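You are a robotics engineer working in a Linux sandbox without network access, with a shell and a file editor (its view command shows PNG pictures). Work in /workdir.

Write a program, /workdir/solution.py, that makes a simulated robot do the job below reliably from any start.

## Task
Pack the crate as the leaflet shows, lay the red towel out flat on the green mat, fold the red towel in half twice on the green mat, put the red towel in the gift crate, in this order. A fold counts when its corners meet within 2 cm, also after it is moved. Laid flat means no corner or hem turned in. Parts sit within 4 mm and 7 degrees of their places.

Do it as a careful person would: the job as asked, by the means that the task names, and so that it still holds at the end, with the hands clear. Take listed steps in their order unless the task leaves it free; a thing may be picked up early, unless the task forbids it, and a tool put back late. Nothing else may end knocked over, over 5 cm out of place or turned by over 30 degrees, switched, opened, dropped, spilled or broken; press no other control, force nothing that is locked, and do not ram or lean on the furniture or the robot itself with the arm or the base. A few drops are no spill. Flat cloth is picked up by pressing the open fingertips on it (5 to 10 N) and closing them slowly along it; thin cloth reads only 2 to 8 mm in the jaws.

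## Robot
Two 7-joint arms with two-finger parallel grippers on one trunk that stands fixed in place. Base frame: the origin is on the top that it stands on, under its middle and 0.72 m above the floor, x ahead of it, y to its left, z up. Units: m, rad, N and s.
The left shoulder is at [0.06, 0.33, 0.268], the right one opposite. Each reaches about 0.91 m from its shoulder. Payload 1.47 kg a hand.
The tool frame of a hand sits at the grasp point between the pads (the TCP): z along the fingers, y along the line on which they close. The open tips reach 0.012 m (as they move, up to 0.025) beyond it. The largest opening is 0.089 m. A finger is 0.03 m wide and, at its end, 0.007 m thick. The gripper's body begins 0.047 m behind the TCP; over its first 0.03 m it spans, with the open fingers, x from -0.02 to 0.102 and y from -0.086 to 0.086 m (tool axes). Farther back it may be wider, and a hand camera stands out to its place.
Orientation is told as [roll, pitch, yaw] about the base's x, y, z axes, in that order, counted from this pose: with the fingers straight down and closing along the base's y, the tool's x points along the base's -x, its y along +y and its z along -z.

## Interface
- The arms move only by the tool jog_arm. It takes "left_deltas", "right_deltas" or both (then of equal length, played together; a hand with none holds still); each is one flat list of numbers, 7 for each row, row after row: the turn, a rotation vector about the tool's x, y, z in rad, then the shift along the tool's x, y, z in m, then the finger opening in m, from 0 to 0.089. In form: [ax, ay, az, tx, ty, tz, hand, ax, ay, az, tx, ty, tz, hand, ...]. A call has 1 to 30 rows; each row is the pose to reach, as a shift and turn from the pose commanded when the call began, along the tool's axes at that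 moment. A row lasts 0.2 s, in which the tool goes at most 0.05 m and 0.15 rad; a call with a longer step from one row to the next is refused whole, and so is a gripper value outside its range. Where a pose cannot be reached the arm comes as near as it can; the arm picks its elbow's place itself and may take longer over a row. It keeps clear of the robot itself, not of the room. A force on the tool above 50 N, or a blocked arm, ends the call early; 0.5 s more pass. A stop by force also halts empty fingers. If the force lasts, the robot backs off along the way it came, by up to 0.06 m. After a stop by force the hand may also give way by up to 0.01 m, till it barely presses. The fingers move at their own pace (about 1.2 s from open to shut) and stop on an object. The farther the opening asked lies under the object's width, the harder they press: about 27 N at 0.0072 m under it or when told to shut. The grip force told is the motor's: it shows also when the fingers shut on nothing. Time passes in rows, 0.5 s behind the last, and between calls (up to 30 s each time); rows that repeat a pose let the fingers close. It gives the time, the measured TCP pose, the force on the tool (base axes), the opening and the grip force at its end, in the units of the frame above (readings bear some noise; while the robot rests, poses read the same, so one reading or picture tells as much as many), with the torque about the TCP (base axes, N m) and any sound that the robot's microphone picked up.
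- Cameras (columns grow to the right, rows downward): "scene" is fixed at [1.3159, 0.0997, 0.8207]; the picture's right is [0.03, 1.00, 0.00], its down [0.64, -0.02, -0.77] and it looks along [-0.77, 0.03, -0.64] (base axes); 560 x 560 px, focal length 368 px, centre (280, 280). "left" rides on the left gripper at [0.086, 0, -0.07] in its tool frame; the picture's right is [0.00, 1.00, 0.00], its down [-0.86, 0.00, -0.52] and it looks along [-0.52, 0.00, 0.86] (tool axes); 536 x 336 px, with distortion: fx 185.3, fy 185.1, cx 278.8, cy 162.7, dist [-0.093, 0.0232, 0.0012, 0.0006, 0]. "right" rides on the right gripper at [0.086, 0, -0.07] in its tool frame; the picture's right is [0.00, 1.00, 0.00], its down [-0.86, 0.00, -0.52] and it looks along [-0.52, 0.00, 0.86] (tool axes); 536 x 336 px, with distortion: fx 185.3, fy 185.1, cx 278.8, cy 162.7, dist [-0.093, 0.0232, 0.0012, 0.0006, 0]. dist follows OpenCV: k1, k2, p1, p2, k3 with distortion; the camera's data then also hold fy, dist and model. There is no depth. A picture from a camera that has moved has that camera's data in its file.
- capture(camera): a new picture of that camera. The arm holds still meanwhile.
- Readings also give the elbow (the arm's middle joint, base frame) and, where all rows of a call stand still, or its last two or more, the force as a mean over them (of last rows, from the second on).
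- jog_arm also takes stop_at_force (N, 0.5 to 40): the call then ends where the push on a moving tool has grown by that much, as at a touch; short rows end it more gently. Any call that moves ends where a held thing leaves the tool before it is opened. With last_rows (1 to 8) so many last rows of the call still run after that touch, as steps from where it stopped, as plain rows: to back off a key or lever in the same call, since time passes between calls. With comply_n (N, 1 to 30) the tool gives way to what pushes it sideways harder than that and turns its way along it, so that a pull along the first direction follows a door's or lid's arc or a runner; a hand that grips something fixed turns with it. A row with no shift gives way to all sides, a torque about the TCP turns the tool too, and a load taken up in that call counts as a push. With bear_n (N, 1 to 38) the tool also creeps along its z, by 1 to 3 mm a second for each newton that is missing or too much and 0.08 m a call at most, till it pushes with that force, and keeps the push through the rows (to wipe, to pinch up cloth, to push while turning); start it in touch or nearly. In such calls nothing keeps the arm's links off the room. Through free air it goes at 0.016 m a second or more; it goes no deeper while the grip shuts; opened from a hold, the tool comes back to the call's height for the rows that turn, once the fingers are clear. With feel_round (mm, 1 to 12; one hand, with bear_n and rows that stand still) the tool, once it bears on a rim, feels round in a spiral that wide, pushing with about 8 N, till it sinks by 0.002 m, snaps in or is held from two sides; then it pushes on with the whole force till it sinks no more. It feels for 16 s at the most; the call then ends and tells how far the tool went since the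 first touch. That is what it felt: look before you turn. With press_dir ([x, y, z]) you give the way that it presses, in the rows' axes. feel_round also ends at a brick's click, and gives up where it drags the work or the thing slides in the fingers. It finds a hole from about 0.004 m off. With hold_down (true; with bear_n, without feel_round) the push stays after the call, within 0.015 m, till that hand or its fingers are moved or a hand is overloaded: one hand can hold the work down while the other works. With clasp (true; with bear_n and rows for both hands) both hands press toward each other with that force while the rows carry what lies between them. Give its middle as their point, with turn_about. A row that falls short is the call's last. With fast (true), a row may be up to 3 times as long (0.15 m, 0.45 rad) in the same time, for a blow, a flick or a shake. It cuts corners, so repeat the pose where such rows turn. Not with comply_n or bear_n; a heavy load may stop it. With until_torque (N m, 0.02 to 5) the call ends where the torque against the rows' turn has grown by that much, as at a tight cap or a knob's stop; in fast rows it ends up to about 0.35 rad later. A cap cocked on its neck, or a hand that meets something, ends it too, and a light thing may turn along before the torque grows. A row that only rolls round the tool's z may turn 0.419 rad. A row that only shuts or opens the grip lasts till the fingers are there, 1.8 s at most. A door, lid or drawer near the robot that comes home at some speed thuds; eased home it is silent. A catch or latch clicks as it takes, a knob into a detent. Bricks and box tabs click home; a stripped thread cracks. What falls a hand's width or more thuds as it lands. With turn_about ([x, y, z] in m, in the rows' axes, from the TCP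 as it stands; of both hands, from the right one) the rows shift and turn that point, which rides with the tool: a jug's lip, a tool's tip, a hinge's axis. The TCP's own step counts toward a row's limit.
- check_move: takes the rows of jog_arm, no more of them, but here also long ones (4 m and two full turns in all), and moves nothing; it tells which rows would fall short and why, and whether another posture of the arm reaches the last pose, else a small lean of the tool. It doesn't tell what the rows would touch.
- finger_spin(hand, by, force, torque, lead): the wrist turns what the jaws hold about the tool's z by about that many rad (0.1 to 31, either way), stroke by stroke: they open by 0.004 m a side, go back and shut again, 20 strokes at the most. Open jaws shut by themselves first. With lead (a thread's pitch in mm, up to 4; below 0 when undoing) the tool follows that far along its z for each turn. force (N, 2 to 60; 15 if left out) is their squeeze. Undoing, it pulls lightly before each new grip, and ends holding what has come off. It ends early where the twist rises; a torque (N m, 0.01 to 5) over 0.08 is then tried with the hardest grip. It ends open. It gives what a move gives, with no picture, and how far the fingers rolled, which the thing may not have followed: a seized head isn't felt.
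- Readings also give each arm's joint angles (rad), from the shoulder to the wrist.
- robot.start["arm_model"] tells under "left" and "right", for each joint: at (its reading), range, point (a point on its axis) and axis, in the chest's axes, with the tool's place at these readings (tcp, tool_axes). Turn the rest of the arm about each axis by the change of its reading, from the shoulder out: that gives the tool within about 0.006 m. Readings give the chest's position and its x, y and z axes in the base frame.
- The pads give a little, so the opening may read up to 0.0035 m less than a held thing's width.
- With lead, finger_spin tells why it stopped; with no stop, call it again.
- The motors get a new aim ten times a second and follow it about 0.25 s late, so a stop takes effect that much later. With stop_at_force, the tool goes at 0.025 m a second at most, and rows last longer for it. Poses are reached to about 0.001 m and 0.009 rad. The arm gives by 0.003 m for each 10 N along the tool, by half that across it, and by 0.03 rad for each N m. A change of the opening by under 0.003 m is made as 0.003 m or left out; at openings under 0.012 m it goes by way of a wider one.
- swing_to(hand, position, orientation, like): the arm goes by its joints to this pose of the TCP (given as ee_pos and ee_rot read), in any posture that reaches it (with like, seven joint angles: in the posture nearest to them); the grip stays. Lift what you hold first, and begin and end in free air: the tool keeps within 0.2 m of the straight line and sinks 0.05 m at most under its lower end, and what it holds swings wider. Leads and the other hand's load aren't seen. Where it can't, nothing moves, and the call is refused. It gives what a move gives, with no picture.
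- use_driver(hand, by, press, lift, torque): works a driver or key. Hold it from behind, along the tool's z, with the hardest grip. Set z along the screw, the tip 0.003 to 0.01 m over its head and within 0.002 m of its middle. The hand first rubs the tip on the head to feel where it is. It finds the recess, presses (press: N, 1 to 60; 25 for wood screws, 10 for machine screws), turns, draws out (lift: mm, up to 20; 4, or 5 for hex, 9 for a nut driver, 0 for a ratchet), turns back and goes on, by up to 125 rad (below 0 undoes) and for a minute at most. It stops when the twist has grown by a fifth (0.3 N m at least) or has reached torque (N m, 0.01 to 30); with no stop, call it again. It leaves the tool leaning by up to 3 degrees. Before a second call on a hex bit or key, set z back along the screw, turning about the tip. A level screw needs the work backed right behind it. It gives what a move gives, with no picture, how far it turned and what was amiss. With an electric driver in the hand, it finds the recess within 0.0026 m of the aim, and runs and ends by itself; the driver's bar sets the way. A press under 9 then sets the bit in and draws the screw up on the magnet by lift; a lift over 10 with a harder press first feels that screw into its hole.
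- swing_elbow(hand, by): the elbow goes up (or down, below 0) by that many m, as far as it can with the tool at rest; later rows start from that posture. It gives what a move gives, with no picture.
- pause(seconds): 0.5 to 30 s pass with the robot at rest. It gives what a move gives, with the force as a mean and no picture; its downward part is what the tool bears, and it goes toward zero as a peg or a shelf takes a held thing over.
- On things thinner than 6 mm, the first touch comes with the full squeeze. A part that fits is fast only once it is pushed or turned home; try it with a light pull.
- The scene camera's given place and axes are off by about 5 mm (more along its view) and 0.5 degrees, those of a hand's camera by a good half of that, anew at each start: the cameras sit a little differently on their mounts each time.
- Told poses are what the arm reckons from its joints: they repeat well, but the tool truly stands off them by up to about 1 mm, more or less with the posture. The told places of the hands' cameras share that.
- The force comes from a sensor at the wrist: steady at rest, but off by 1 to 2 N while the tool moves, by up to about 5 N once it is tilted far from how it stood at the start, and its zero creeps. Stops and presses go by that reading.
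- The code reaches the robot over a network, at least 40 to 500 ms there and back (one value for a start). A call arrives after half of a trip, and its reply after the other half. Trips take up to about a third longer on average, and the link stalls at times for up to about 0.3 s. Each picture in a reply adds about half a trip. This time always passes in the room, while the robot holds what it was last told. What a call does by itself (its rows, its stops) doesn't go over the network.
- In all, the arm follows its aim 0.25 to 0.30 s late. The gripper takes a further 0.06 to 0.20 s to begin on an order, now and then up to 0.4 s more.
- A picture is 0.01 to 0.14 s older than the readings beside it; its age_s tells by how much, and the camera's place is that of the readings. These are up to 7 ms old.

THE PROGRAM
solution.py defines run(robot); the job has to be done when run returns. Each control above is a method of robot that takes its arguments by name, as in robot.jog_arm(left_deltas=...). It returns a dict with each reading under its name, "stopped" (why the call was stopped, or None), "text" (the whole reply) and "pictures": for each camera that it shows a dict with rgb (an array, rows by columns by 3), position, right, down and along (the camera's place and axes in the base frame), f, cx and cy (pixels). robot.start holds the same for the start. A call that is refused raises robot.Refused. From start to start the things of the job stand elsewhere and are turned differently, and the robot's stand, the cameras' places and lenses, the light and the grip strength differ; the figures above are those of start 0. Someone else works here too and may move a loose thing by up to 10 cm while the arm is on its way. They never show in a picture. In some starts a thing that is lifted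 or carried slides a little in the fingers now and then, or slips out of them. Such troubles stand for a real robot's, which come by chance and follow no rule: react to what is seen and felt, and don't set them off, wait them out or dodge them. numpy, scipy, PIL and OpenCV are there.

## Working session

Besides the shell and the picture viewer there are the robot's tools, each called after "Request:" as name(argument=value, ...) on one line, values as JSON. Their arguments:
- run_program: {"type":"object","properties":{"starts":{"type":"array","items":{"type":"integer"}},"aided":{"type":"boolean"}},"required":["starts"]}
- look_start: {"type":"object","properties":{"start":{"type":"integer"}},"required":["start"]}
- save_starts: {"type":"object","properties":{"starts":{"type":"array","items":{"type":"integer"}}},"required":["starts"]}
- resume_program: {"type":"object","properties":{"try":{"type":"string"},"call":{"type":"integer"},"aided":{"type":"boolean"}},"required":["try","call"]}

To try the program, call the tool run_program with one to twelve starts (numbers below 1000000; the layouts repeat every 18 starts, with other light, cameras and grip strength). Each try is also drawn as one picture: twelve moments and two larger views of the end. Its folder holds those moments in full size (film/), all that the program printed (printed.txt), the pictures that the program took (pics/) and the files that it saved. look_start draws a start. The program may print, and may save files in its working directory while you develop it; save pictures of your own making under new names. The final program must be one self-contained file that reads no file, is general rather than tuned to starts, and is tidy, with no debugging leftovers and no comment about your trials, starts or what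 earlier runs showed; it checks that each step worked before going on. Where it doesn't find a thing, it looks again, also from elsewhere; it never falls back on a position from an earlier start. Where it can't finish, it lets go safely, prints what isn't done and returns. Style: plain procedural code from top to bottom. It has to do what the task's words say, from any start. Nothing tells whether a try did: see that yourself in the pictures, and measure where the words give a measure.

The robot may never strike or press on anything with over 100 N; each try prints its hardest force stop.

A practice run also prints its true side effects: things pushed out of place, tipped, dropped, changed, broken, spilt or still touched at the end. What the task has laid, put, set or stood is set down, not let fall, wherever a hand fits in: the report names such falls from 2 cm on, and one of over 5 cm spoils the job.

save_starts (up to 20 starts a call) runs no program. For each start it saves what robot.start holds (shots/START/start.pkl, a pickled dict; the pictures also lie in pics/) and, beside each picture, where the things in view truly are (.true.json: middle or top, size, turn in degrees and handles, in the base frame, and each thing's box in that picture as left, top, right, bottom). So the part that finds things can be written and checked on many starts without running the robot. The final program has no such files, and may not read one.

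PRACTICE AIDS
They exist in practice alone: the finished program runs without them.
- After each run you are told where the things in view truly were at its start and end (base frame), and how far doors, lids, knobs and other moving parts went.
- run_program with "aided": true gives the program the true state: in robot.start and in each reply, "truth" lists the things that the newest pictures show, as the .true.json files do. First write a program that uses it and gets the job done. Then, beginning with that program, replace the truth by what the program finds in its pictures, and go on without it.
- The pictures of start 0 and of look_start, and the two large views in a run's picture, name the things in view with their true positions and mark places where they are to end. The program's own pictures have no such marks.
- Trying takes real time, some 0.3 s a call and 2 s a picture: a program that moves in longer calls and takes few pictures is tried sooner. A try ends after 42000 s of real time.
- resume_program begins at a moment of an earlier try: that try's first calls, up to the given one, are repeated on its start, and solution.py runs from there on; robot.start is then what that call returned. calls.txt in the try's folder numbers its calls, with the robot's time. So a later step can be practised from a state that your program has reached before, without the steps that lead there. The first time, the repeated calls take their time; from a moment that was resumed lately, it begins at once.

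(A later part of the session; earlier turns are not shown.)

```bash
cd /workdir && cat src/e_towel.py
```

```text
# ---------------------------------------------------------------- seeing the towel

TOWEL = np.array([0.395, 0.275])
PITCH = 0.028           # of the flowers in a row; the rows run along the long hems
MAP_CELL = 0.002


def way(u, v):
    """A level vector: u along the mat toward the robot's left, v across it away from the robot."""
    return u * along(state["mat"][2]) + v * along(state["mat"][2] - np.pi / 2)


def on_mat(u, v, z=0.0):
    return at_height(state["mat"], MAT_TOP + z) + way(u, v)


def disc(radius):
    return cv2.getStructuringElement(cv2.MORPH_ELLIPSE, (2 * radius + 1,) * 2)


def largest_part(mask):
    parts, count = ndimage.label(mask)
    return parts == 1 + np.argmax(np.bincount(parts.ravel(), minlength=2)[1:])


def cloth_on(picture, points):
    """Which points of a grid with 2 mm between them the towel covers, its white flowers included."""
    hue, saturation, value = np.moveaxis(picture["hsv"], -1, 0)
    red = coloured(picture, "red") & picture["free"]
    pale = (saturation < 0.45) & (value > 0.55) & ~coloured(picture, "green") & picture["free"]
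    red, pale = np.moveaxis(sample(np.dstack([red, pale]), project(picture, points)) > 0.5, -1, 0)
    red = cv2.morphologyEx(red.astype(np.uint8), cv2.MORPH_OPEN, disc(1))
    parts, count = ndimage.label(cv2.morphologyEx(pale.astype(np.uint8), cv2.MORPH_OPEN, disc(2)))
    flowers = (np.bincount(parts.ravel()) < 200)[parts]
    cloth = cv2.morphologyEx(red | flowers, cv2.MORPH_CLOSE, disc(5))
    return ndimage.binary_fill_holes(largest_part(cloth & cv2.dilate(red, disc(7))))


def towel_map(aside=0.0):
    """A grid on the table, the towel's part of it and the picture, taken by the left hand from above."""
    centre = on_mat(0, 0.02)
    eye = at_height(centre, 0.36) + way(aside, 0)
    make_room("left", eye)
    travel("left", *viewpoint(eye, heading(way(0, -1)), 0.2), 0.2, OPEN)
    cells, picture = grid(centre, 0.4, MAP_CELL) + (MAT_TOP + 0.002) * UP, look("left")
    cloth = cloth_on(picture, cells)
    if cloth.sum() * MAP_CELL ** 2 < 0.005:
        raise Trouble("the towel is not in sight")
    note("map", corners())
    return cells, cloth, picture


def right_angles(cells, cloth):
    """The points where the outline is like a flat corner, each with the way into the cloth and its misfit."""
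    offsets = grid((0, 0), 0.032, MAP_CELL)
    apart = np.linalg.norm(offsets, axis=-1)
    ways, misfits = [along(angle) for angle in np.radians(np.arange(0, 360, 6))], []
    for inward in ways:
        wedge = expit((offsets @ inward - np.abs(offsets @ np.cross(UP, inward))) / 0.0007)
        weights = (apart < 0.033) / (apart + 0.012)
        wrong = cv2.filter2D(cloth.astype(np.float32), -1, weights * (1 - 2 * wedge)) + (weights * wedge).sum()
        misfits.append(wrong / (weights * wedge).sum())
    least, which = np.min(misfits, 0), np.argmin(misfits, 0)
    tips = (least < 0.35) & (least == ndimage.minimum_filter(least, 21))
    return [(tip, ways[number], misfit) for tip, number, misfit in zip(cells[tips], which[tips], least[tips])]


def flowers_on(cells, cloth, picture):
    rgb = sample(picture["rgb"], project(picture, cells))
    pale = rgb[..., 1] / (rgb[..., 0] + 10)
    low, high = np.percentile(pale[cloth], [25, 97])
    pale = np.clip((pale - low) / (high - low), 0, 1) * cloth
    blobs = ndimage.gaussian_filter(pale, 2.0) - ndimage.gaussian_filter(pale, 4.0)
    tops = (blobs == ndimage.maximum_filter(blobs, footprint=disc(5))) & (blobs > 0.12)
    weights = np.maximum(blobs, 0)[..., None] ** 2
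    sums = cv2.filter2D(np.dstack([cells * weights, weights]), -1, disc(3) * 1.0)[tops]
    return sums[:, :3] / sums[:, 3:]


def row_share(flowers, start, end, across):
    """The share of a line beside which a row of flowers lies open to view, as along an uncovered long hem."""
    spots = (flowers - start) @ np.c_[unit(end - start), across]
    spots = spots[(spots[:, 1] > -0.02) & (spots[:, 1] < 0.055)]
    gaps = spots[None] - spots[:, None]
    linked = (np.abs(np.linalg.norm(gaps, axis=-1) - PITCH) < 0.0025) & (gaps[..., 0] > 0.86 * PITCH)
    beyond = np.arange(0.02, norm(end - start) - 0.02, 0.005)[:, None] - spots[linked.any(1), 0]
    return ((beyond > 0) & (beyond < PITCH)).any(1).mean()


def height_at(place, pictures):
    """The height at which both pictures show the same pattern, for what the first shows at a place."""
    eye = camera(pictures[0])[0]
    heights = np.arange(0, 0.08, 0.003)
    patch = (grid(place, 0.018, MAP_CELL) + place[2] * UP).reshape(-1, 3)
    patches = eye + (1 - heights / eye[2])[:, None, None] * (patch - eye)
    reds = [sample(cv2.GaussianBlur(coloured(picture, "red") * 1.0, (0, 0), 1.0), project(picture, patches))
            for picture in pictures]
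    return heights[np.argmin(((reds[0] - reds[1]) ** 2).sum(1))]


def frame_of(cells, cloth, direction=None):
    """The middle of the least rectangle round the towel, its axes (the first near u or direction) and its sides."""
    near = state["mat"][2] if direction is None else heading(direction)
    middle, sides, angle = cv2.minAreaRect(cells[cloth][:, :2].astype(np.float32))
    yaw = near + wrap(np.radians(angle) - near, np.pi / 2)
    axes = np.array([along(yaw), along(yaw - np.pi / 2)])
    spread = cells[cloth] @ axes.T
    low, high = np.percentile(spread, [1.5, 98.5], axis=0)
    return at_height((low + high) / 2 @ axes, MAT_TOP), axes, (high - low) / 0.97


# ---------------------------------------------------------------- taking hold of it

PRESS = 6.5
RIDGE = 0.013           # how far the fingers close while they press
TIP_DEPTH = 0.018       # of a pinch across a corner, from its tip
NO_LEAN = np.zeros(3)


def tip_length(width):
    """How far the fingertips reach beyond the grasp point at an opening."""
    return np.interp(width, [0.015, 0.03, 0.045, 0.06, 0.075, OPEN], [0.025, 0.0247, 0.0235, 0.0212, 0.0172, 0.012])


def reaching(hand, place, facing, lean=NO_LEAN, level=False):
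    """Fingers down with the camera on the side of facing, tipped by lean and as the reach asks.

    With level, the reach does not lift one fingertip above the other.
    """
    out = facing if level else unit(at_height(place - shoulder(hand), 0))
    for more in sorted(np.arange(-1.3, 1.31, 0.05), key=lambda more: abs(more - 0.01)):
        axes = tool_axes(heading(-facing), lean + more * out)
        body = min((place + axes @ [x, y, -0.047])[2] for x, y in ((0, 0.086), (0, -0.086), (0.102, 0)))
        if 0.205 < wrist_reach(hand, place, axes) < (0.71 if level else 0.66) and body > 0.015:
            return axes
    raise Trouble(f"the {hand} hand cannot reach the towel")


def can_pinch(hand, place):
    """Whether a place is in reach, and clear of the crate, the leaflet and the table's edge."""
    u, v = (place - on_mat(0, 0)) @ np.c_[way(1, 0), way(0, 1)]
    return 0.17 < norm((place - shoulder(hand))[:2]) < 0.72 and -0.25 < u < 0.205 and -0.19 < v < 0.185


def clear_away(hand):
    back_off(hand)
    if hand == "right" and aim(hand)[0][2] < SAFE_HEIGHT - 0.01:
        stand_by(hand)
    else:
        park(hand)


def make_room(hand, place):
    """Sends the other hand away if it is idle and near a place that this one is to go to."""
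    other = HANDS[hand == "left"]
    if not holds_cloth(other) and norm((aim(other)[0] - place)[:2]) < 0.27:
        clear_away(other)


def approach(hand, place, axes, width):
    """Goes to a pose low over the mat; from far off, by way of the place past the leaflet."""
    make_room(hand, place)
    if hand == "right" and norm((aim(hand)[0] - on_mat(0, 0))[:2]) > 0.45:
        stand_by(hand)
    travel(hand, place, axes, 0.12, width)


def shut_on_cloth(hand):
    """Fingers that meet a thick fold stop too soon; a second bite holds it firmly."""
    set_fingers(hand, 0.0)
    if grip_force(hand) < 18:
        set_fingers(hand, opening(hand) + 0.005)
        set_fingers(hand, 0.0)


def touch_mat(hand, tips):
    """Lowers fingertips that reach that far beyond the grasp point till they touch the cloth."""
    return descend(hand, tips + 0.015, 3.0) or descend(hand, tips - 0.008, 3.0, step=0.0015)


def gather(hand, middle, facing, span, lean=NO_LEAN, above=0.045):
    """Presses the open fingertips on the cloth to both sides of middle, and closes them along it."""
    if not can_pinch(hand, middle):
        raise Trouble(f"the {hand} hand cannot reach the towel")
    axes = reaching(hand, at_height(middle, 0.03), facing, lean, level=True)

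    def row(width, z):
        return at_height(middle, z) - tip_length(width) * axes[:, 2], axes, width

    approach(hand, *row(span, above))
    touch_mat(hand, tip_length(span))
    widths = [span, span, *np.linspace(span, RIDGE, int(span / 0.006)), RIDGE]
    for _ in range(2):
        z = (aim(hand)[0] + tip_length(opening(hand)) * axes[:, 2])[2]
        play({hand: [row(width, z) for width in widths]}, bear_n=PRESS, press_dir=list(-axes[2]))
        widths = [width for width in widths if width < opening(hand) - 0.004]
        if "left the tool" not in (state["now"]["stopped"] or "") or not widths:
            break
    rise(hand, aim(hand)[0][2] + 0.0065)     # the table's drag would hold the fingers back
    shut_on_cloth(hand)
    rise(hand, aim(hand)[0][2] + 0.01)
    note("gathered", hand, mm(middle), opening(hand), grip_force(hand))


def holds_cloth(hand):
    return state["asked"][hand] == 0 and opening(hand) > 0.0004


def pinch(hand, middle, facing, span, **options):
    for wider in (0.0, 0.012):
        gather(hand, middle, facing, min(span + wider, OPEN), **options)
        if holds_cloth(hand):
            return
    raise Trouble(f"the {hand} hand did not get hold of the towel")


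def carry(goals, step=0.03):
    """Moves hands that hold the towel together, in straight lines, to their (place, axes)."""
    count = max(len(line(aim(hand), goal, step)) for hand, goal in goals.items())
    stopped = play({hand: line(aim(hand), goal, count=count) for hand, goal in goals.items()})
    if stopped or not all(map(holds_cloth, goals)):
        raise Trouble("the towel could not be carried on")
    for hand in goals:
        raise_elbow(hand)


def facing_of(hand):
    return -along(yaw_and_lean(aim(hand)[1])[0])


def overhang(axes):
    """How far the lean of a hand takes the cloth in its fingertips off the place under the grasp point."""
    return 0.02 * (axes[:, 2] + UP)


def held_at(hand):
    return aim(hand)[0] + overhang(aim(hand)[1])


def hold_out(right, direction, length, step=0.03, facings=None):
    """Carries the towel till the right hand holds it at right and the left one that far from there.

    The hands turn with the line between them, unless they are told which way to face.
    """
    twist = turn((heading(direction) - heading(held_at("left") - held_at("right"))) * UP)
    facings, goals = facings or [twist @ facing_of(hand) for hand in HANDS], {}
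    for hand, place, facing in zip(HANDS, (right + length * unit(direction), right), facings):
        axes = reaching(hand, place, facing)
        goals[hand] = place - overhang(axes), axes
    carry(goals, step)


def tighten(step=0.01):
    """Draws the hands apart till the towel pulls at them; gives the length of cloth between them."""
    direction = unit(held_at("left") - held_at("right"))
    slack = (force("right") - force("left")) @ direction / 2
    while norm(held_at("left") - held_at("right")) < norm(TOWEL):
        move("left", aim("left")[0] + step * direction)
        if not all(map(holds_cloth, HANDS)):
            break
        if (force("right") - force("left")) @ direction / 2 > slack + 0.9:
            note("taut", round(norm(held_at("left") - held_at("right")), 3), corners())
            return norm(held_at("left") - held_at("right"))
    raise Trouble("the towel does not hang from both hands")


def let_go(hands=HANDS, width=0.04):
    play({hand: [(*aim(hand), width)] for hand in hands})
    play({hand: line(aim(hand), (aim(hand)[0] - 0.07 * aim(hand)[1][:, 2], aim(hand)[1]), count=3)
          for hand in hands})


def back_off(hand):
    """Takes a hand that leans toward its own base outward, to where it can stand upright."""
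    place, axes = aim(hand)
    out = at_height(place - shoulder(hand), 0)
    if norm(out) < 0.26:
        move(hand, at_height(shoulder(hand) + 0.26 * unit(out), max(place[2], 0.12)))


def put_down():
    """Lays whatever the hands still hold of the towel on the mat, and takes the right arm out of the way."""
    lifted = [hand for hand in HANDS if holds_cloth(hand) and aim(hand)[0][2] > 0.09]
    if len(lifted) == 2:
        middle = (aim("left")[0] + aim("right")[0]) / 2
        for place in (on_mat(-0.03, 0.04, max(middle[2], 0.4)), on_mat(-0.05, -0.02, 0.06)):
            shift = place - (aim("left")[0] + aim("right")[0]) / 2
            play({hand: line(aim(hand), (aim(hand)[0] + shift, aim(hand)[1])) for hand in HANDS})
    for hand in HANDS[::-1]:
        if lifted != [hand] and state["asked"][hand] < 0.03:
            let_go([hand])
    if lifted != ["right"]:
        clear_away("right")
    if lifted != ["left"]:
        back_off("left")
    if len(lifted) == 1:
        drag_out(lifted[0])
    if lifted == ["right"]:
        clear_away("right")


def drag_out(hand):
    """Trails the towel down along the mat with one hand, so that its lowest corner comes to lie free."""
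    start, end = ((-0.14, 0.04), (0.15, 0.07)) if hand == "left" else ((-0.05, 0.1), (-0.1, -0.15))
    facing = way(0, 1) if hand == "left" else way(1, 0)
    park(HANDS[hand == "left"])
    rise(hand, 0.48)
    for place in (on_mat(*start, 0.48), on_mat(*start, 0.33), on_mat(*end, 0.05)):
        travel(hand, place, reaching(hand, place, facing), 0.0)
    let_go([hand], 0.06)


# ---------------------------------------------------------------- laying it flat

ROUNDS = 3
HANGING_END = 0.44   # the height at which the right hand takes the end of the hanging towel


def pointing(hand):
    """The way that a hand points when it holds the towel in the air."""
    return heading(state["hanging"] - shoulder(hand)) - (1.0 if hand == "left" else 0.0)


def level_hand(hand, lean=1.4):
    return tool_axes(pointing(hand) + np.pi, lean * along(pointing(hand)))


def hanging_tips(picture, top):
    """The towel's points that seem to hang farthest from top, taken to lie in the upright plane under it."""
    eye = camera(picture)[0]
    across = np.cross(UP, unit(at_height(top - eye, 0)))
    plane = (top + np.arange(-0.2, 0.2, MAP_CELL)[:, None] * across
             - np.arange(0, 0.65, MAP_CELL)[:, None, None] * UP)
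    cloth = cloth_on(picture, plane)
    if cloth.sum() < 200 or plane[cloth][:, 2].max() < eye[2] - 0.05:
        return []
    apart = np.linalg.norm(plane - top, axis=-1) * cloth
    tips = (apart == ndimage.maximum_filter(apart, 11)) & (apart > apart.max() - 0.05)
    return list(plane[tips][np.argsort(-apart[tips])])


def matched_point(pictures, seen):
    """Moves a point along the last picture's line of sight to where all show the same pattern round it."""
    eye = camera(pictures[-1])[0]
    offsets = grid((0, 0), 0.04, MAP_CELL).reshape(-1, 3)
    patch = seen + offsets[:, :1] * np.cross(UP, unit(seen - eye)) + offsets[:, 1:2] * UP
    scales = np.arange(0.45, 1.55, 0.01)
    patches = eye + scales[:, None, None] * (patch - eye)
    reds = [sample(cv2.GaussianBlur(coloured(picture, "red") * 1.0, (0, 0), 2.5), project(picture, patches))
            for picture in pictures]
    weights = np.exp(-(offsets ** 2).sum(1) / (2 * 0.016 ** 2))
    unlike = sum((red - reds[-1]) ** 2 @ weights for red in reds[:-1])
    return eye + scales[np.argmin(unlike)] * (seen - eye)


def lowest_corner():
    """Lowers the hanging towel till its end is in front of the right hand, and finds that corner."""
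    ahead, aside = along(pointing("right")), along(pointing("right") + np.pi / 2)
    view = at_height(state["hanging"], HANGING_END) - 0.17 * ahead
    travel("right", view, level_hand("right"), 0.0, OPEN)
    for _ in range(4):
        tips = hanging_tips(look("right"), pose("left")[0])
        down = min(tips[0][2] - HANGING_END if tips else 0.12, aim("left")[0][2] - HANGING_END - 0.2)
        if down < 0.025:
            break
        carry({"left": (aim("left")[0] - down * UP, aim("left")[1])}, step=0.015)
    top, pictures = pose("left")[0], []
    for side in (-0.05, 0.05, 0.0):
        move("right", view + side * aside)
        pictures.append(look("right"))
    tips = hanging_tips(pictures[-1], top)
    if not tips:
        raise Trouble("the towel does not hang from the hand")
    return max((matched_point(pictures, tip) for tip in tips), key=lambda tip: norm(tip - top))


def take_lowest():
    """Takes the lowest corner of the towel that the left hand holds up; gives the length between."""
    for _ in range(3):
        state["now"] = state["robot"].pause(seconds=2.0)
        tip = lowest_corner()
        length = norm(pose("left")[0] - tip)
        note("lowest", mm(tip), length, corners())
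        if length < 0.28:
            raise Trouble("the towel hangs in a bunch")
        grip = tip + 0.012 * UP
        lean = np.interp(grip[2], [0.33, 0.41, 0.5], [1.1, 1.4, 1.6])     # keeps the wrist above the leaflet
        before = grip - 0.09 * along(pointing("right"))
        move("right", before, level_hand("right", lean))
        move("right", grip, step=0.02)
        shut_on_cloth("right")
        if holds_cloth("right"):
            return length
        move("right", before, width=OPEN)
    raise Trouble("the hanging corner was missed")


def pinch_corner(hand, tip, inward):
    """Takes a corner by its two hems. The left camera looks away from its base, the right one at the cloth."""
    facing = inward * np.sign(inward @ (tip - shoulder(hand))) if hand == "left" else inward
    pinch(hand, tip + TIP_DEPTH * inward, facing, 0.075, above=0.07)


def times_tried(place):
    return sum(norm((place - tried)[:2]) < 0.015 for tried in state["tried"])


def take_free_corner(cells, cloth, picture):
    """The left hand takes the point of the outline that is most like a corner lying alone on the mat."""
    pictures, middle = [picture, towel_map(0.12)[2]], cells[cloth].mean(0)

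    def doubt(corner):
        tip, inward, misfit = corner
        return (height_at(tip + 0.012 * inward, pictures) + 0.07 * misfit - 0.1 * norm(tip - middle)
                + 0.01 * times_tried(tip))

    free = [corner for corner in right_angles(cells, cloth) if can_pinch("left", corner[0] + TIP_DEPTH * corner[1])]
    if not free:
        nearest = min(cells[cv2.erode(cloth.astype(np.uint8), disc(5)) > 0], key=lambda cell: norm(cell - on_mat(0, 0.05)))
        free = [(nearest, unit(middle - on_mat(0, 0.05)), 1.0)]
    tip, inward, _ = min(free, key=doubt)
    state["tried"].append(tip)
    pinch_corner("left", tip, inward)


def lay_down(right, direction, length, drop, last=0.0):
    """Trails the towel, which hangs down by drop, toward the robot, till right is only last away."""
    back = np.cross(direction, UP)
    for far, z, step in ((drop, drop + 0.1, 0.03), (drop, drop, 0.02), (last + 0.05, last + 0.065, 0.02),
                         (last, 0.038, 0.012)):
        hold_out(at_height(right + far * back, z), direction, length, step)
    note("laid", corners())


def lay_by_diagonal(view):
    """Hangs the towel up by a corner, takes the lowest one too, and lays it down doubled between them.

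    The right hand keeps its corner.
    """
    slant = way(0.64, 0.77)
    take_free_corner(*view)
    travel("left", at_height(state["hanging"], 0.87), level_hand("left", 1.55), 0.5)
    length = take_lowest()
    hold_out(on_mat(-0.28, -0.07, 0.38), slant, max(length - 0.07, 0.25), facings=(-slant, slant))
    lay_down(on_mat(-0.125, -0.22), slant, tighten() - 0.022, 0.22)
    let_go(["left"], 0.05)
    back_off("left")


def arms_clear(right, left):
    """Whether the right hand gets to its place without coming under the left arm."""
    arm = at_height(left - shoulder("left"), 0)
    out = at_height(right - shoulder("left"), 0)
    return norm(out - np.clip(out @ arm / (arm @ arm), 0, 1) * arm) > 0.15 and np.cross(out, arm)[2] > 0


def open_hem(cells, cloth, picture):
    """The ends, right and left, of the best long hem that no other layer covers, and the way across it."""
    flowers, corners_seen = flowers_on(cells, cloth, picture), right_angles(cells, cloth)
    ends = {hand: [end for end in corners_seen if can_pinch(hand, end[0] + TIP_DEPTH * end[1])
                   and times_tried(end[0]) < 2] for hand in HANDS}
    if holds_cloth("right"):
        held = at_height(aim("right")[0], cells[0, 0, 2])
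        ends["right"] = [end for end in ends["right"] if norm(end[0] - held) > 0.1] + [(held, way(0.3, 0.95), None)]
    best, least = None, 0.5
    for right, left in product(ends["right"], ends["left"]):
        length, hem = norm(left[0] - right[0]), unit(left[0] - right[0])
        if 0.29 < length < 0.41 and min(right[1] @ hem, -left[1] @ hem) > 0.3 and arms_clear(right[0], left[0]):
            across = np.cross(UP, hem) * np.sign(np.cross(hem, right[1] + left[1])[2])
            share = row_share(flowers, right[0], left[0], across)
            far = ((right[0] + left[0]) / 2 - on_mat(0, 0)) @ way(-0.5, 0.87)
            doubt = 0.7 * (1 - share) + left[2] + (right[2] or 0.13) + 1.5 * max(0, 0.375 - length) - 0.8 * far
            note("pair", mm(right[0]), mm(left[0]), round(share, 2), round(doubt, 2)) if share > 0.5 else 0
            if share > 0.65 and doubt < least:
                best, least = (right, left, across), doubt
    return best


def lay_by_hem(right, left, across):
    """Hangs the towel up by a long hem and lays it down, which leaves the other long hem flat and free.

    Taken by such a flat hem, it is laid in its place on the mat; else askew, where both hands reach.
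    """
    length, hem = norm(left[0] - right[0]), unit(left[0] - right[0])
    flat = length > TOWEL[0] - 0.016 and max(left[2], right[2] or 1.0) < 0.15 and abs(left[1] @ right[1]) < 0.4
    note("hem", mm(right[0]), mm(left[0]), flat)
    state["tried"] += [left[0]]
    if holds_cloth("right") and right[2]:
        let_go(["right"])
    for hand, (tip, inward, misfit), side in (("left", left, -1), ("right", right, 1)):
        if flat:
            pinch(hand, tip + 0.017 * side * hem + 0.014 * across, side * hem, 0.04)
        elif misfit:
            pinch_corner(hand, tip, inward)
    carry({hand: (at_height(aim(hand)[0], 0.2), aim(hand)[1]) for hand in HANDS})
    state["tried"] = []
    if flat:
        hold_out(on_mat(-0.19, -0.02, 0.36), way(0.93, 0.37), length - 0.048)
        length = tighten(0.005) - 0.001
        lay_down(on_mat(-0.008 - length / 2, -0.075), way(1, 0.03), length, 0.258)
    else:
        hold_out(on_mat(-0.2, -0.06, 0.43), way(0.75, 0.66), length - 0.05)
        lay_down(on_mat(-0.1, -0.215), way(0.93, 0.37), tighten() - 0.01, 0.255, 0.09)
    let_go(width=0.05)
    back_off("left")
    stand_by("right")


def smooth_corner(hand, corner, inward, facing):
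    """Strokes a corner's tip outward with the shut fingers and pats it down."""
    axes = reaching(hand, at_height(corner, 0.03), facing)
    lowest = 0.007 * abs(axes[2, 1]) + 0.015 * abs(axes[2, 0])

    def above(depth, gap):
        return at_height(corner + depth * inward, MAT_TOP + lowest + gap) - tip_length(0) * axes[:, 2]

    approach(hand, above(0.13, 0.06), axes, 0.0)
    move(hand, above(0.11, 0.005), step=0.015)
    move(hand, above(0.008, 0.004), step=0.01)
    descend(hand, above(0, -0.008)[2], 3.0, step=0.001)
    move(hand, aim(hand)[0] - 0.06 * axes[:, 2])
    note("smoothed", hand, mm(corner), corners())


def smooth_near_corners(cells, cloth):
    middle, axes, _ = frame_of(cells, cloth)
    far = np.percentile(cells[cloth] @ axes[1], 98.5) + 0.004
    for hand, side in (("left", 1), ("right", -1)):
        corner = middle + side * (TOWEL[0] / 2 - 0.008) * axes[0] + (far - TOWEL[1] - middle @ axes[1]) * axes[1]
        inward = unit(axes[1] - 0.3 * side * axes[0])
        while norm((corner - shoulder(hand))[:2]) < 0.09:
            corner = corner + 0.002 * inward
        smooth_corner(hand, corner, inward, axes[1])
        back_off(hand)
    stand_by("right")


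def corner_gaps(cells, cloth):
    """How much is missing from each corner of the towel's outline: near left, near right, far left, far right."""
    middle, axes, sides = frame_of(cells, cloth)
    gaps = []
    for signs in np.array([[1, -1], [-1, -1], [1, 1], [-1, 1]]):
        out = signs * ((cells[cloth] - middle) @ axes.T) - sides / 2
        out = out[(out > -0.06).all(1)]
        gaps.append((out.max(0).sum() - out.sum(1).max()) / 2 ** 0.5 if len(out) else 1.0)
    return np.array(gaps)


def spread_out(cells, cloth, short):
    """Whether the towel lies on the mat as a rectangle that lacks no more than short of its length and width."""
    middle, _, sides = frame_of(cells, cloth)
    full = cloth.sum() * MAP_CELL ** 2 / sides.prod()
    if full > 0.9: note("spread", mm(middle), sides, round(full, 3), corner_gaps(cells, cloth))
    extent = np.abs((cells[cloth] - on_mat(0, 0)) @ np.c_[way(1, 0), way(0, 1)]).max(0)
    return (sides > TOWEL - short).all() and full > 0.95 and (extent < np.array(MAT_SIZE) / 2 + 0.015).all()


def lay_out():
    """Goes on spreading the towel till it lies flat; gives its map."""
    smoothed, troubled = 0, False
    for _ in range(ROUNDS):
        try:
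            if troubled:
                put_down()
            troubled, held = False, holds_cloth("right")
            view = cells, cloth, _ = towel_map(0.03 if held else 0.0)
            if not held and spread_out(cells, cloth, np.array([0.02, 0.04])):
                if spread_out(cells, cloth, 0.018) and corner_gaps(cells, cloth).max() < 0.011:
                    return cells, cloth
                if smoothed < 2:
                    smoothed += 1
                    smooth_near_corners(cells, cloth)
                    continue
            smoothed, hem = 0, open_hem(*view)
            if hem:
                lay_by_hem(*hem)
            elif held:
                put_down()
            else:
                lay_by_diagonal(view)
        except Trouble as trouble:
            print("Once more:", trouble)
            note("TROUBLE", trouble, corners())
            troubled = True
    raise Trouble("the towel could not be laid flat")
```

```bash
cd /workdir && cat src/b_vision.py src/c_things.py
```

```text
# ---------------------------------------------------------------- pictures

# Each colour: its range of hue in degrees, its least saturation, and weights on red, green and
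# blue that make it stand out from the table.
COLOURS = {
    "wood": ((24, 44), 0.36, (1.0, 0.0, 0.0)),
    "green": ((105, 175), 0.12, (-1.0, 1.0, 0.0)),
    "blue": ((190, 240), 0.1, (-1.0, 0.0, 1.0)),
    "yellow": ((38, 62), 0.48, (0.0, 1.0, -1.2)),
    "pink": ((325, 360), 0.11, (1.0, -1.0, 0.0)),
    "purple": ((255, 310), 0.1, (0.0, -1.0, 1.0)),
    "white": ((0, 360), 0.0, (0.0, 0.0, 0.7)),
    "red": ((342, 376), 0.45, (1.0, -1.0, 0.0)),
}


def prepared(picture, hand):
    rgb = (np.asarray(picture["rgb"]) * state["gains"][hand]).astype(np.float32)
    hsv = cv2.cvtColor(cv2.GaussianBlur(rgb, (0, 0), 0.7) / 255, cv2.COLOR_RGB2HSV)
    fingers = (hsv[..., 2] < 0.27) & (hsv[..., 1] * hsv[..., 2] < 0.075)
    fingers[:172] = False
    fingers[274:] = True
    fingers = cv2.morphologyEx(fingers.astype(np.uint8), cv2.MORPH_OPEN, np.ones((3, 3)))
    return {"hand": hand, "raw": picture, "rgb": rgb, "hsv": hsv,
            "free": cv2.dilate(fingers, np.ones((7, 7))) == 0,
            "told": (np.array(picture["position"]),
                     np.array([picture["right"], picture["down"], picture["along"]]).T),
            "focal": np.array([picture["f"], picture.get("fy", picture["f"])]),
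            "centre": np.array([picture["cx"], picture["cy"]]), "dist": np.array(picture["dist"])}


def look(hand):
    return prepared(state["robot"].capture(camera=hand)["pictures"][hand], hand)


def viewpoint(eye, yaw, tilt):
    """The pose that puts the camera at eye, with the fingers tipped by tilt toward its side."""
    axes = tool_axes(yaw, -tilt * along(yaw))
    return eye - axes @ CAMERA_AT, axes


def camera(picture):
    """The camera's place and axes, corrected for how it really sits on its mount."""
    (place, axes), mount = picture["told"], state["mount"][picture["hand"]]
    return place + axes @ mount[:3], axes @ turn(mount[3:])


def project(picture, points):
    place, axes = camera(picture)
    seen = (points - place) @ axes
    x, y = (seen[..., k] / np.maximum(seen[..., 2], 1e-3) for k in (0, 1))
    k1, k2, p1, p2, k3 = picture["dist"]
    r2 = x * x + y * y
    gain = 1 + r2 * (k1 + r2 * (k2 + r2 * k3))
    bent = np.stack([x * gain + 2 * p1 * x * y + p2 * (r2 + 2 * x * x),
                     y * gain + 2 * p2 * x * y + p1 * (r2 + 2 * y * y)], -1)
    return np.clip(picture["centre"] + picture["focal"] * bent, -5000, 5000)


def sample(image, pixels, border=cv2.BORDER_CONSTANT):
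    flat = pixels.reshape(len(pixels), -1, 2).astype(np.float32)
    values = cv2.remap(image.astype(np.float32), flat, None, cv2.INTER_LINEAR, borderMode=border)
    return values.reshape(pixels.shape[:-1] + image.shape[2:])


def coloured(picture, colour):
    (low, high), least, _ = COLOURS[colour]
    hue, saturation, value = np.moveaxis(picture["hsv"], -1, 0)
    return ((hue - low) % 360 < high - low) & (saturation > least) & (value > 0.18)


def contrast(picture, colour):
    return picture["rgb"] @ np.array(COLOURS[colour][2], np.float32)


# ---------------------------------------------------------------- a rough search from above

CELL = 0.005


def grid(centre, reach, cell=CELL):
    steps = np.arange(-reach, reach + cell / 2, cell)
    return np.stack([*np.meshgrid(centre[0] + steps, centre[1] + steps, indexing="ij"),
                     np.zeros((len(steps), len(steps)))], -1)


def votes(pictures, colour, heights, cells, ignore=None):
    """For each cell, the share of the views that show the colour at these heights above it."""
    hits, views = 0.0, 0.0
    for picture in pictures:
        free = picture["free"] & ~ignore(picture) if ignore else picture["free"]
        layers = np.dstack([coloured(picture, colour) & free, free])
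        for z in heights:
            seen = sample(layers, project(picture, cells + z * UP))
            hits, views = hits + seen[..., 0], views + seen[..., 1]
    return hits / np.maximum(views, 1.3 * len(heights))


def search(layer, cells, size, yaws, count=1, margin=0.006):
    """The best (score, [x, y, yaw]) of a rectangle, or of a disc, that is full inside and empty around."""
    offsets = grid((0, 0), norm(size) / 2 + 0.035)
    scores = []
    for yaw in yaws:
        local = offsets @ turn(yaw * UP)
        beyond = (np.max(np.abs(local[..., :2]) - np.array(size) / 2, -1) if len(size) == 2
                  else np.linalg.norm(local, axis=-1) - size[0] / 2)
        inside, around = beyond < 0.002, (beyond > margin) & (beyond < margin + 0.014)
        kernels = [inside / inside.sum() - side / side.sum()
                   for side in (around & (local[..., 1] > 0), around & (local[..., 1] < 0))]
        scores.append(np.min([cv2.filter2D(layer.astype(float), -1, kernel) for kernel in kernels], 0))
    best, which = np.max(scores, 0), np.argmax(scores, 0)
    found = []
    for _ in range(count):
        index = np.unravel_index(np.argmax(best), best.shape)
        found.append((best[index], np.r_[cells[index][:2], yaws[which[index]]]))
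        best[np.linalg.norm(cells - cells[index], axis=-1) < 0.045] = -1
    return found


# ---------------------------------------------------------------- fitting outlines to pictures

def edge(start, end, face, other, spacing, least=1):
    """Samples (point, half length, face normal, face normal) of the edge between two faces."""
    start, end = np.array(start, float), np.array(end, float)
    count = max(least, round(norm(end - start) / spacing))
    step = (end - start) / count
    return [(start + (k + 0.5) * step, 0.35 * step, face, other) for k in range(count)]


def prism(corners, low, high, spacing):
    """The edges of an upright convex solid; its corners go round counter-clockwise."""
    corners = [at_height(corner, 0) for corner in corners]
    edges, least = [], 4 if len(corners) == 4 else 1
    for before, a, b in zip(corners[-1:] + corners, corners, corners[1:] + corners):
        side, last_side = unit(np.cross(b - a, UP)), unit(np.cross(a - before, UP))
        edges += edge(a + high * UP, b + high * UP, UP, side, spacing, least)
        edges += edge(a + low * UP, b + low * UP, -UP, side, spacing, least)
        edges += edge(a + low * UP, a + high * UP, side, last_side, spacing)
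    return np.array(edges)


def rectangle(length, width):
    return [np.array([x * length, y * width]) / 2 for x, y in ((1, 1), (-1, 1), (-1, -1), (1, -1))]


def level_frame(place):
    return at_height(place, 0), turn(place[2] * UP)


def find_edges(picture, outline, frame, colour, reach):
    """Which samples of the outline are in view and found, and where and across what they lie."""
    origin, axes = frame
    points, half, face, other = (outline[:, k] @ axes.T for k in range(4))
    points = points + origin
    sight = camera(picture)[0] - points
    on_outline = (((sight * face).sum(1) > 0) != ((sight * other).sum(1) > 0)) | (face == other).all(1)
    pixels = project(picture, points)
    tangent = project(picture, points + half) - pixels
    normal = tangent[:, ::-1] * [-1, 1] / (np.linalg.norm(tangent, axis=1, keepdims=True) + 1e-9)
    outward = project(picture, points + 1e-4 * (face + other)) - pixels
    normal *= np.sign((normal * outward).sum(1, keepdims=True))
    across = np.arange(-reach - 1.5, reach + 1.6, 0.25)
    patch = (pixels[:, None, None] + across[:, None, None] * normal[:, None, None]
             + np.linspace(-1, 1, 5)[:, None] * tangent[:, None, None])
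    profile = sample(contrast(picture, colour), patch, cv2.BORDER_REPLICATE).mean(2)
    fall = -4 * ndimage.gaussian_filter1d(profile, 2.5, axis=1, order=1)
    peak = np.argmax(fall[:, 6:-6], 1) + 6
    a, b, c = (fall[np.arange(len(peak)), peak + k] for k in (-1, 0, 1))
    offset = across[peak] + 0.125 * np.clip((a - c) / np.minimum(a - 2 * b + c, -1e-6), -2, 2)
    in_view = on_outline & (sample(picture["free"], pixels[:, None] + [[-3, -3], [3, 3]]).min(1) > 0.9)
    found = in_view & (b >= np.maximum(a, c)) & (b > 3.5)
    return in_view, found, pixels + offset[:, None] * normal, normal, np.minimum(b / 14, 1)


def fit(pictures, outline, colour, guess, reaches=(4, 2.5, 1.5), frame=level_frame, calibrate=False):
    """Moves a guess till the outline lies on the pictures' edges; also gives the share that does.

    With calibrate, the seat of the camera on its mount is found along with it.
    """
    hand, count = pictures[0]["hand"], len(guess)
    values = np.r_[guess, state["mount"][hand] if calibrate else []]
    stiffness = np.r_[[150.0, 150.0, 15.0][:count], [100.0] * 3, [60.0] * 3][:len(values)]

    def misses(trial, edges, expected=None):
        if calibrate:
            state["mount"][hand] = trial[count:].copy()
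        origin, axes = frame(trial[:count])
        gaps = [((project(picture, origin + outline[found, 0] @ axes.T) - pixels[found])
                 * normal[found]).sum(1) * (1 if expected is None else weight[found])
                for picture, (_, found, pixels, normal, weight) in zip(pictures, edges)]
        return np.concatenate(gaps if expected is None else gaps + [(trial - expected) * stiffness])

    for reach in reaches:
        edges = [find_edges(picture, outline, frame(values[:count]), colour, reach)
                 for picture in pictures]
        expected = np.r_[values[:count], np.zeros(6)][:len(values)]
        values = least_squares(misses, values, args=(edges, expected), loss="soft_l1",
                               f_scale=0.15 * reach, x_scale=1e-3, max_nfev=12).x
        gaps = misses(values, edges)
    in_view = sum(seen[0].sum() for seen in edges)
    return values[:count], (np.abs(gaps) < 0.6 * reaches[-1]).sum() / max(in_view, 8)


def best_fit(pictures, outline, colour, guesses, reaches=(4, 2.5, 1.5)):
    return max((fit(pictures, outline, colour, guess, reaches) for guess in guesses),
               key=lambda result: result[1])
# ---------------------------------------------------------------- the things of the job

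# The crate in its own frame: x across it, y from the back with the pocket to the front.
RIM, FLOOR, WALL = 0.0415, 0.005, 0.0056
HALF_WIDTH, HALF_DEPTH = 0.1178, 0.1347
GROOVE, RIB = 0.0054, 0.0058
SIDE_GROOVES_Y, BACK_GROOVES_X = -0.0559, 0.039
POCKET_HALF_WIDTH, POCKET_Y = 0.0288, -0.1431

MAT_SIZE, MAT_TOP, MAT_GREEN = (0.456, 0.346), 0.003, np.array([0.68, 1.0, 0.79])
RACK_TOP, BOARD_THICKNESS, TIN_WIDTH = 0.006, 0.004, 0.053

# Boards: colour, length and height. Tins: colour and height.
BOARDS = {"long divider": ("blue", 0.234, 0.05), "first short divider": ("yellow", 0.088, 0.05),
          "second short divider": ("yellow", 0.088, 0.05), "greeting board": ("white", 0.056, 0.085)}
DIVIDERS = list(BOARDS)[:3]
TINS = {"tea tin": ("green", 0.070), "candle tin": ("pink", 0.062), "cocoa tin": ("purple", 0.066)}

# Where the leaflet puts them: x, y and yaw in the crate's frame. A short divider's notch is ahead.
CELLS_X, CELLS_Y = 0.0794, -0.0963
PLACES = {"long divider": (0.0, SIDE_GROOVES_Y, 0.0),
          "first short divider": (-BACK_GROOVES_X, -0.0899, np.pi / 2),
          "second short divider": (BACK_GROOVES_X, -0.0899, np.pi / 2),
          "tea tin": (CELLS_X, CELLS_Y, 0.0), "candle tin": (0.0, CELLS_Y, 0.0),
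          "cocoa tin": (-CELLS_X, CELLS_Y, 0.0), "greeting board": (0.0, POCKET_Y, 0.0)}


def crate_outline():
    """The edges of the light top of the crate's walls, ribs and pocket."""
    edges = []

    def add(start, end, outward, spacing=0.018):
        outward = at_height(outward, 0)
        edges.extend(edge(at_height(start, RIM), at_height(end, RIM), outward, outward, spacing))

    x, y, groove_y = HALF_WIDTH, HALF_DEPTH, SIDE_GROOVES_Y
    for side in (-1, 1):
        add((side * x, 0.005 - y), (side * x, groove_y - 0.012), (-side, 0))
        add((side * x, groove_y + 0.012), (side * x, y - 0.005), (-side, 0))
        add((side * (x + WALL), -y), (side * (x + WALL), y), (side, 0))
        add((side * (x - 0.005), -y), (side * (BACK_GROOVES_X + 0.012), -y), (0, 1))
        add((side * x, -y - WALL), (side * (POCKET_HALF_WIDTH + 0.008), -y - WALL), (0, -1))
        add((side * POCKET_HALF_WIDTH, -y - WALL), (side * POCKET_HALF_WIDTH, -y - 2 * WALL), (-side, 0))
        add((-POCKET_HALF_WIDTH, POCKET_Y + side * WALL / 2), (POCKET_HALF_WIDTH, POCKET_Y + side * WALL / 2),
            (0, -side), 0.01)
        for rib in (-1, 1):
            for off, facing in ((rib * GROOVE / 2, -rib), (rib * (GROOVE / 2 + RIB), rib)):
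                add((side * x, groove_y + off), (side * (x - RIB), groove_y + off), (0, facing))
                add((side * BACK_GROOVES_X + off, -y), (side * BACK_GROOVES_X + off, RIB - y), (facing, 0))
    add((0.012 - BACK_GROOVES_X, -y), (BACK_GROOVES_X - 0.012, -y), (0, 1))
    add((0.005 - x, y), (x - 0.005, y), (0, -1))
    add((-x, y + WALL), (x, y + WALL), (0, 1))
    return np.array(edges)


def board_outline(name, foot):
    _, length, height = BOARDS[name]
    return prism(rectangle(length, BOARD_THICKNESS), foot, foot + height, 0.008)


def tin_outline(name, foot):
    corners = [TIN_WIDTH / 2 * along(angle) for angle in np.radians(np.arange(0, 360, 10))]
    return prism(corners, foot, foot + TINS[name][1], 0.012)


def mat_outline():
    return prism(rectangle(*MAT_SIZE), 0.0, MAT_TOP, 0.02)


def shifted(place, x, y, yaw=0.0):
    """A place (x, y, yaw) that is given in the frame of another."""
    return np.r_[(at_height(place, 0) + turn(place[2] * UP) @ [x, y, 0])[:2], place[2] + yaw]


def mat_pixels(picture):
    corners = [at_height(shifted(state["mat"], *corner), MAT_TOP) for corner in rectangle(*MAT_SIZE)]
    rim = [a + share * (b - a) for a, b in zip(corners, corners[1:] + corners) for share in np.arange(0, 1, 0.05)]
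    mask = np.zeros(picture["free"].shape, np.uint8)
    cv2.fillPoly(mask, [project(picture, np.array(rim)).astype(np.int32)], 1)
    return cv2.dilate(mask, np.ones((7, 7))) > 0


# ---------------------------------------------------------------- finding them

WORK_AREA = ((0.35, 0.05), 0.85)
HALF_TURN = np.radians(np.arange(0, 180, 3))


def spot_mat(pictures):
    cells = grid(*WORK_AREA)
    layer = votes(pictures, "green", [MAT_TOP], cells) + votes(pictures, "red", [MAT_TOP], cells)
    score, guess = search(layer, cells, MAT_SIZE, HALF_TURN)[0]
    return fit(pictures, mat_outline(), "green", guess, (6, 4, 3))[0] if score > 0.5 else None


def balance_colours(pictures):
    """Takes each camera's colour cast out of its pictures, with the mat's green as the measure."""
    for hand in HANDS:
        greens = [picture["rgb"][mat_pixels(picture) & coloured(picture, "green")]
                  for picture in pictures if picture["hand"] == hand]
        if sum(map(len, greens)) > 2000:
            green = np.median(np.concatenate(greens), 0)
            state["gains"][hand] = state["gains"][hand] * MAT_GREEN * green[1] / green
    return [prepared(picture["raw"], picture["hand"]) for picture in pictures]


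def spot_crate(pictures, area=WORK_AREA):
    cells = grid(*area)
    size = (2 * (HALF_WIDTH + WALL), 2 * (HALF_DEPTH + WALL))
    score, guess = search(votes(pictures, "wood", [RIM], cells), cells, size, HALF_TURN)[0]
    state["score"] = score
    return guess if score > 0.3 else None


def spot_tin(pictures, name, area=WORK_AREA):
    colour, height = TINS[name]
    cells = grid(*area)
    layer = votes(pictures, colour, [height], cells, mat_pixels if colour == "green" else None)
    score, guess = search(layer, cells, (TIN_WIDTH,), [0.0])[0]
    state["score"] = score
    return guess if score > 0.35 else None


def spot_boards(pictures, name, area=WORK_AREA, yaws=HALF_TURN, count=1):
    colour, length, height = BOARDS[name]
    cells = grid(*area)
    layer = votes(pictures, colour, RACK_TOP + height * np.array([0.4, 0.6, 0.8]), cells)
    found = search(layer, cells, (length, 0.01), yaws, count, margin=0.01)
    state["score"] = [f[0] for f in found]
    return [guess for score, guess in found if score > 0.2]
```

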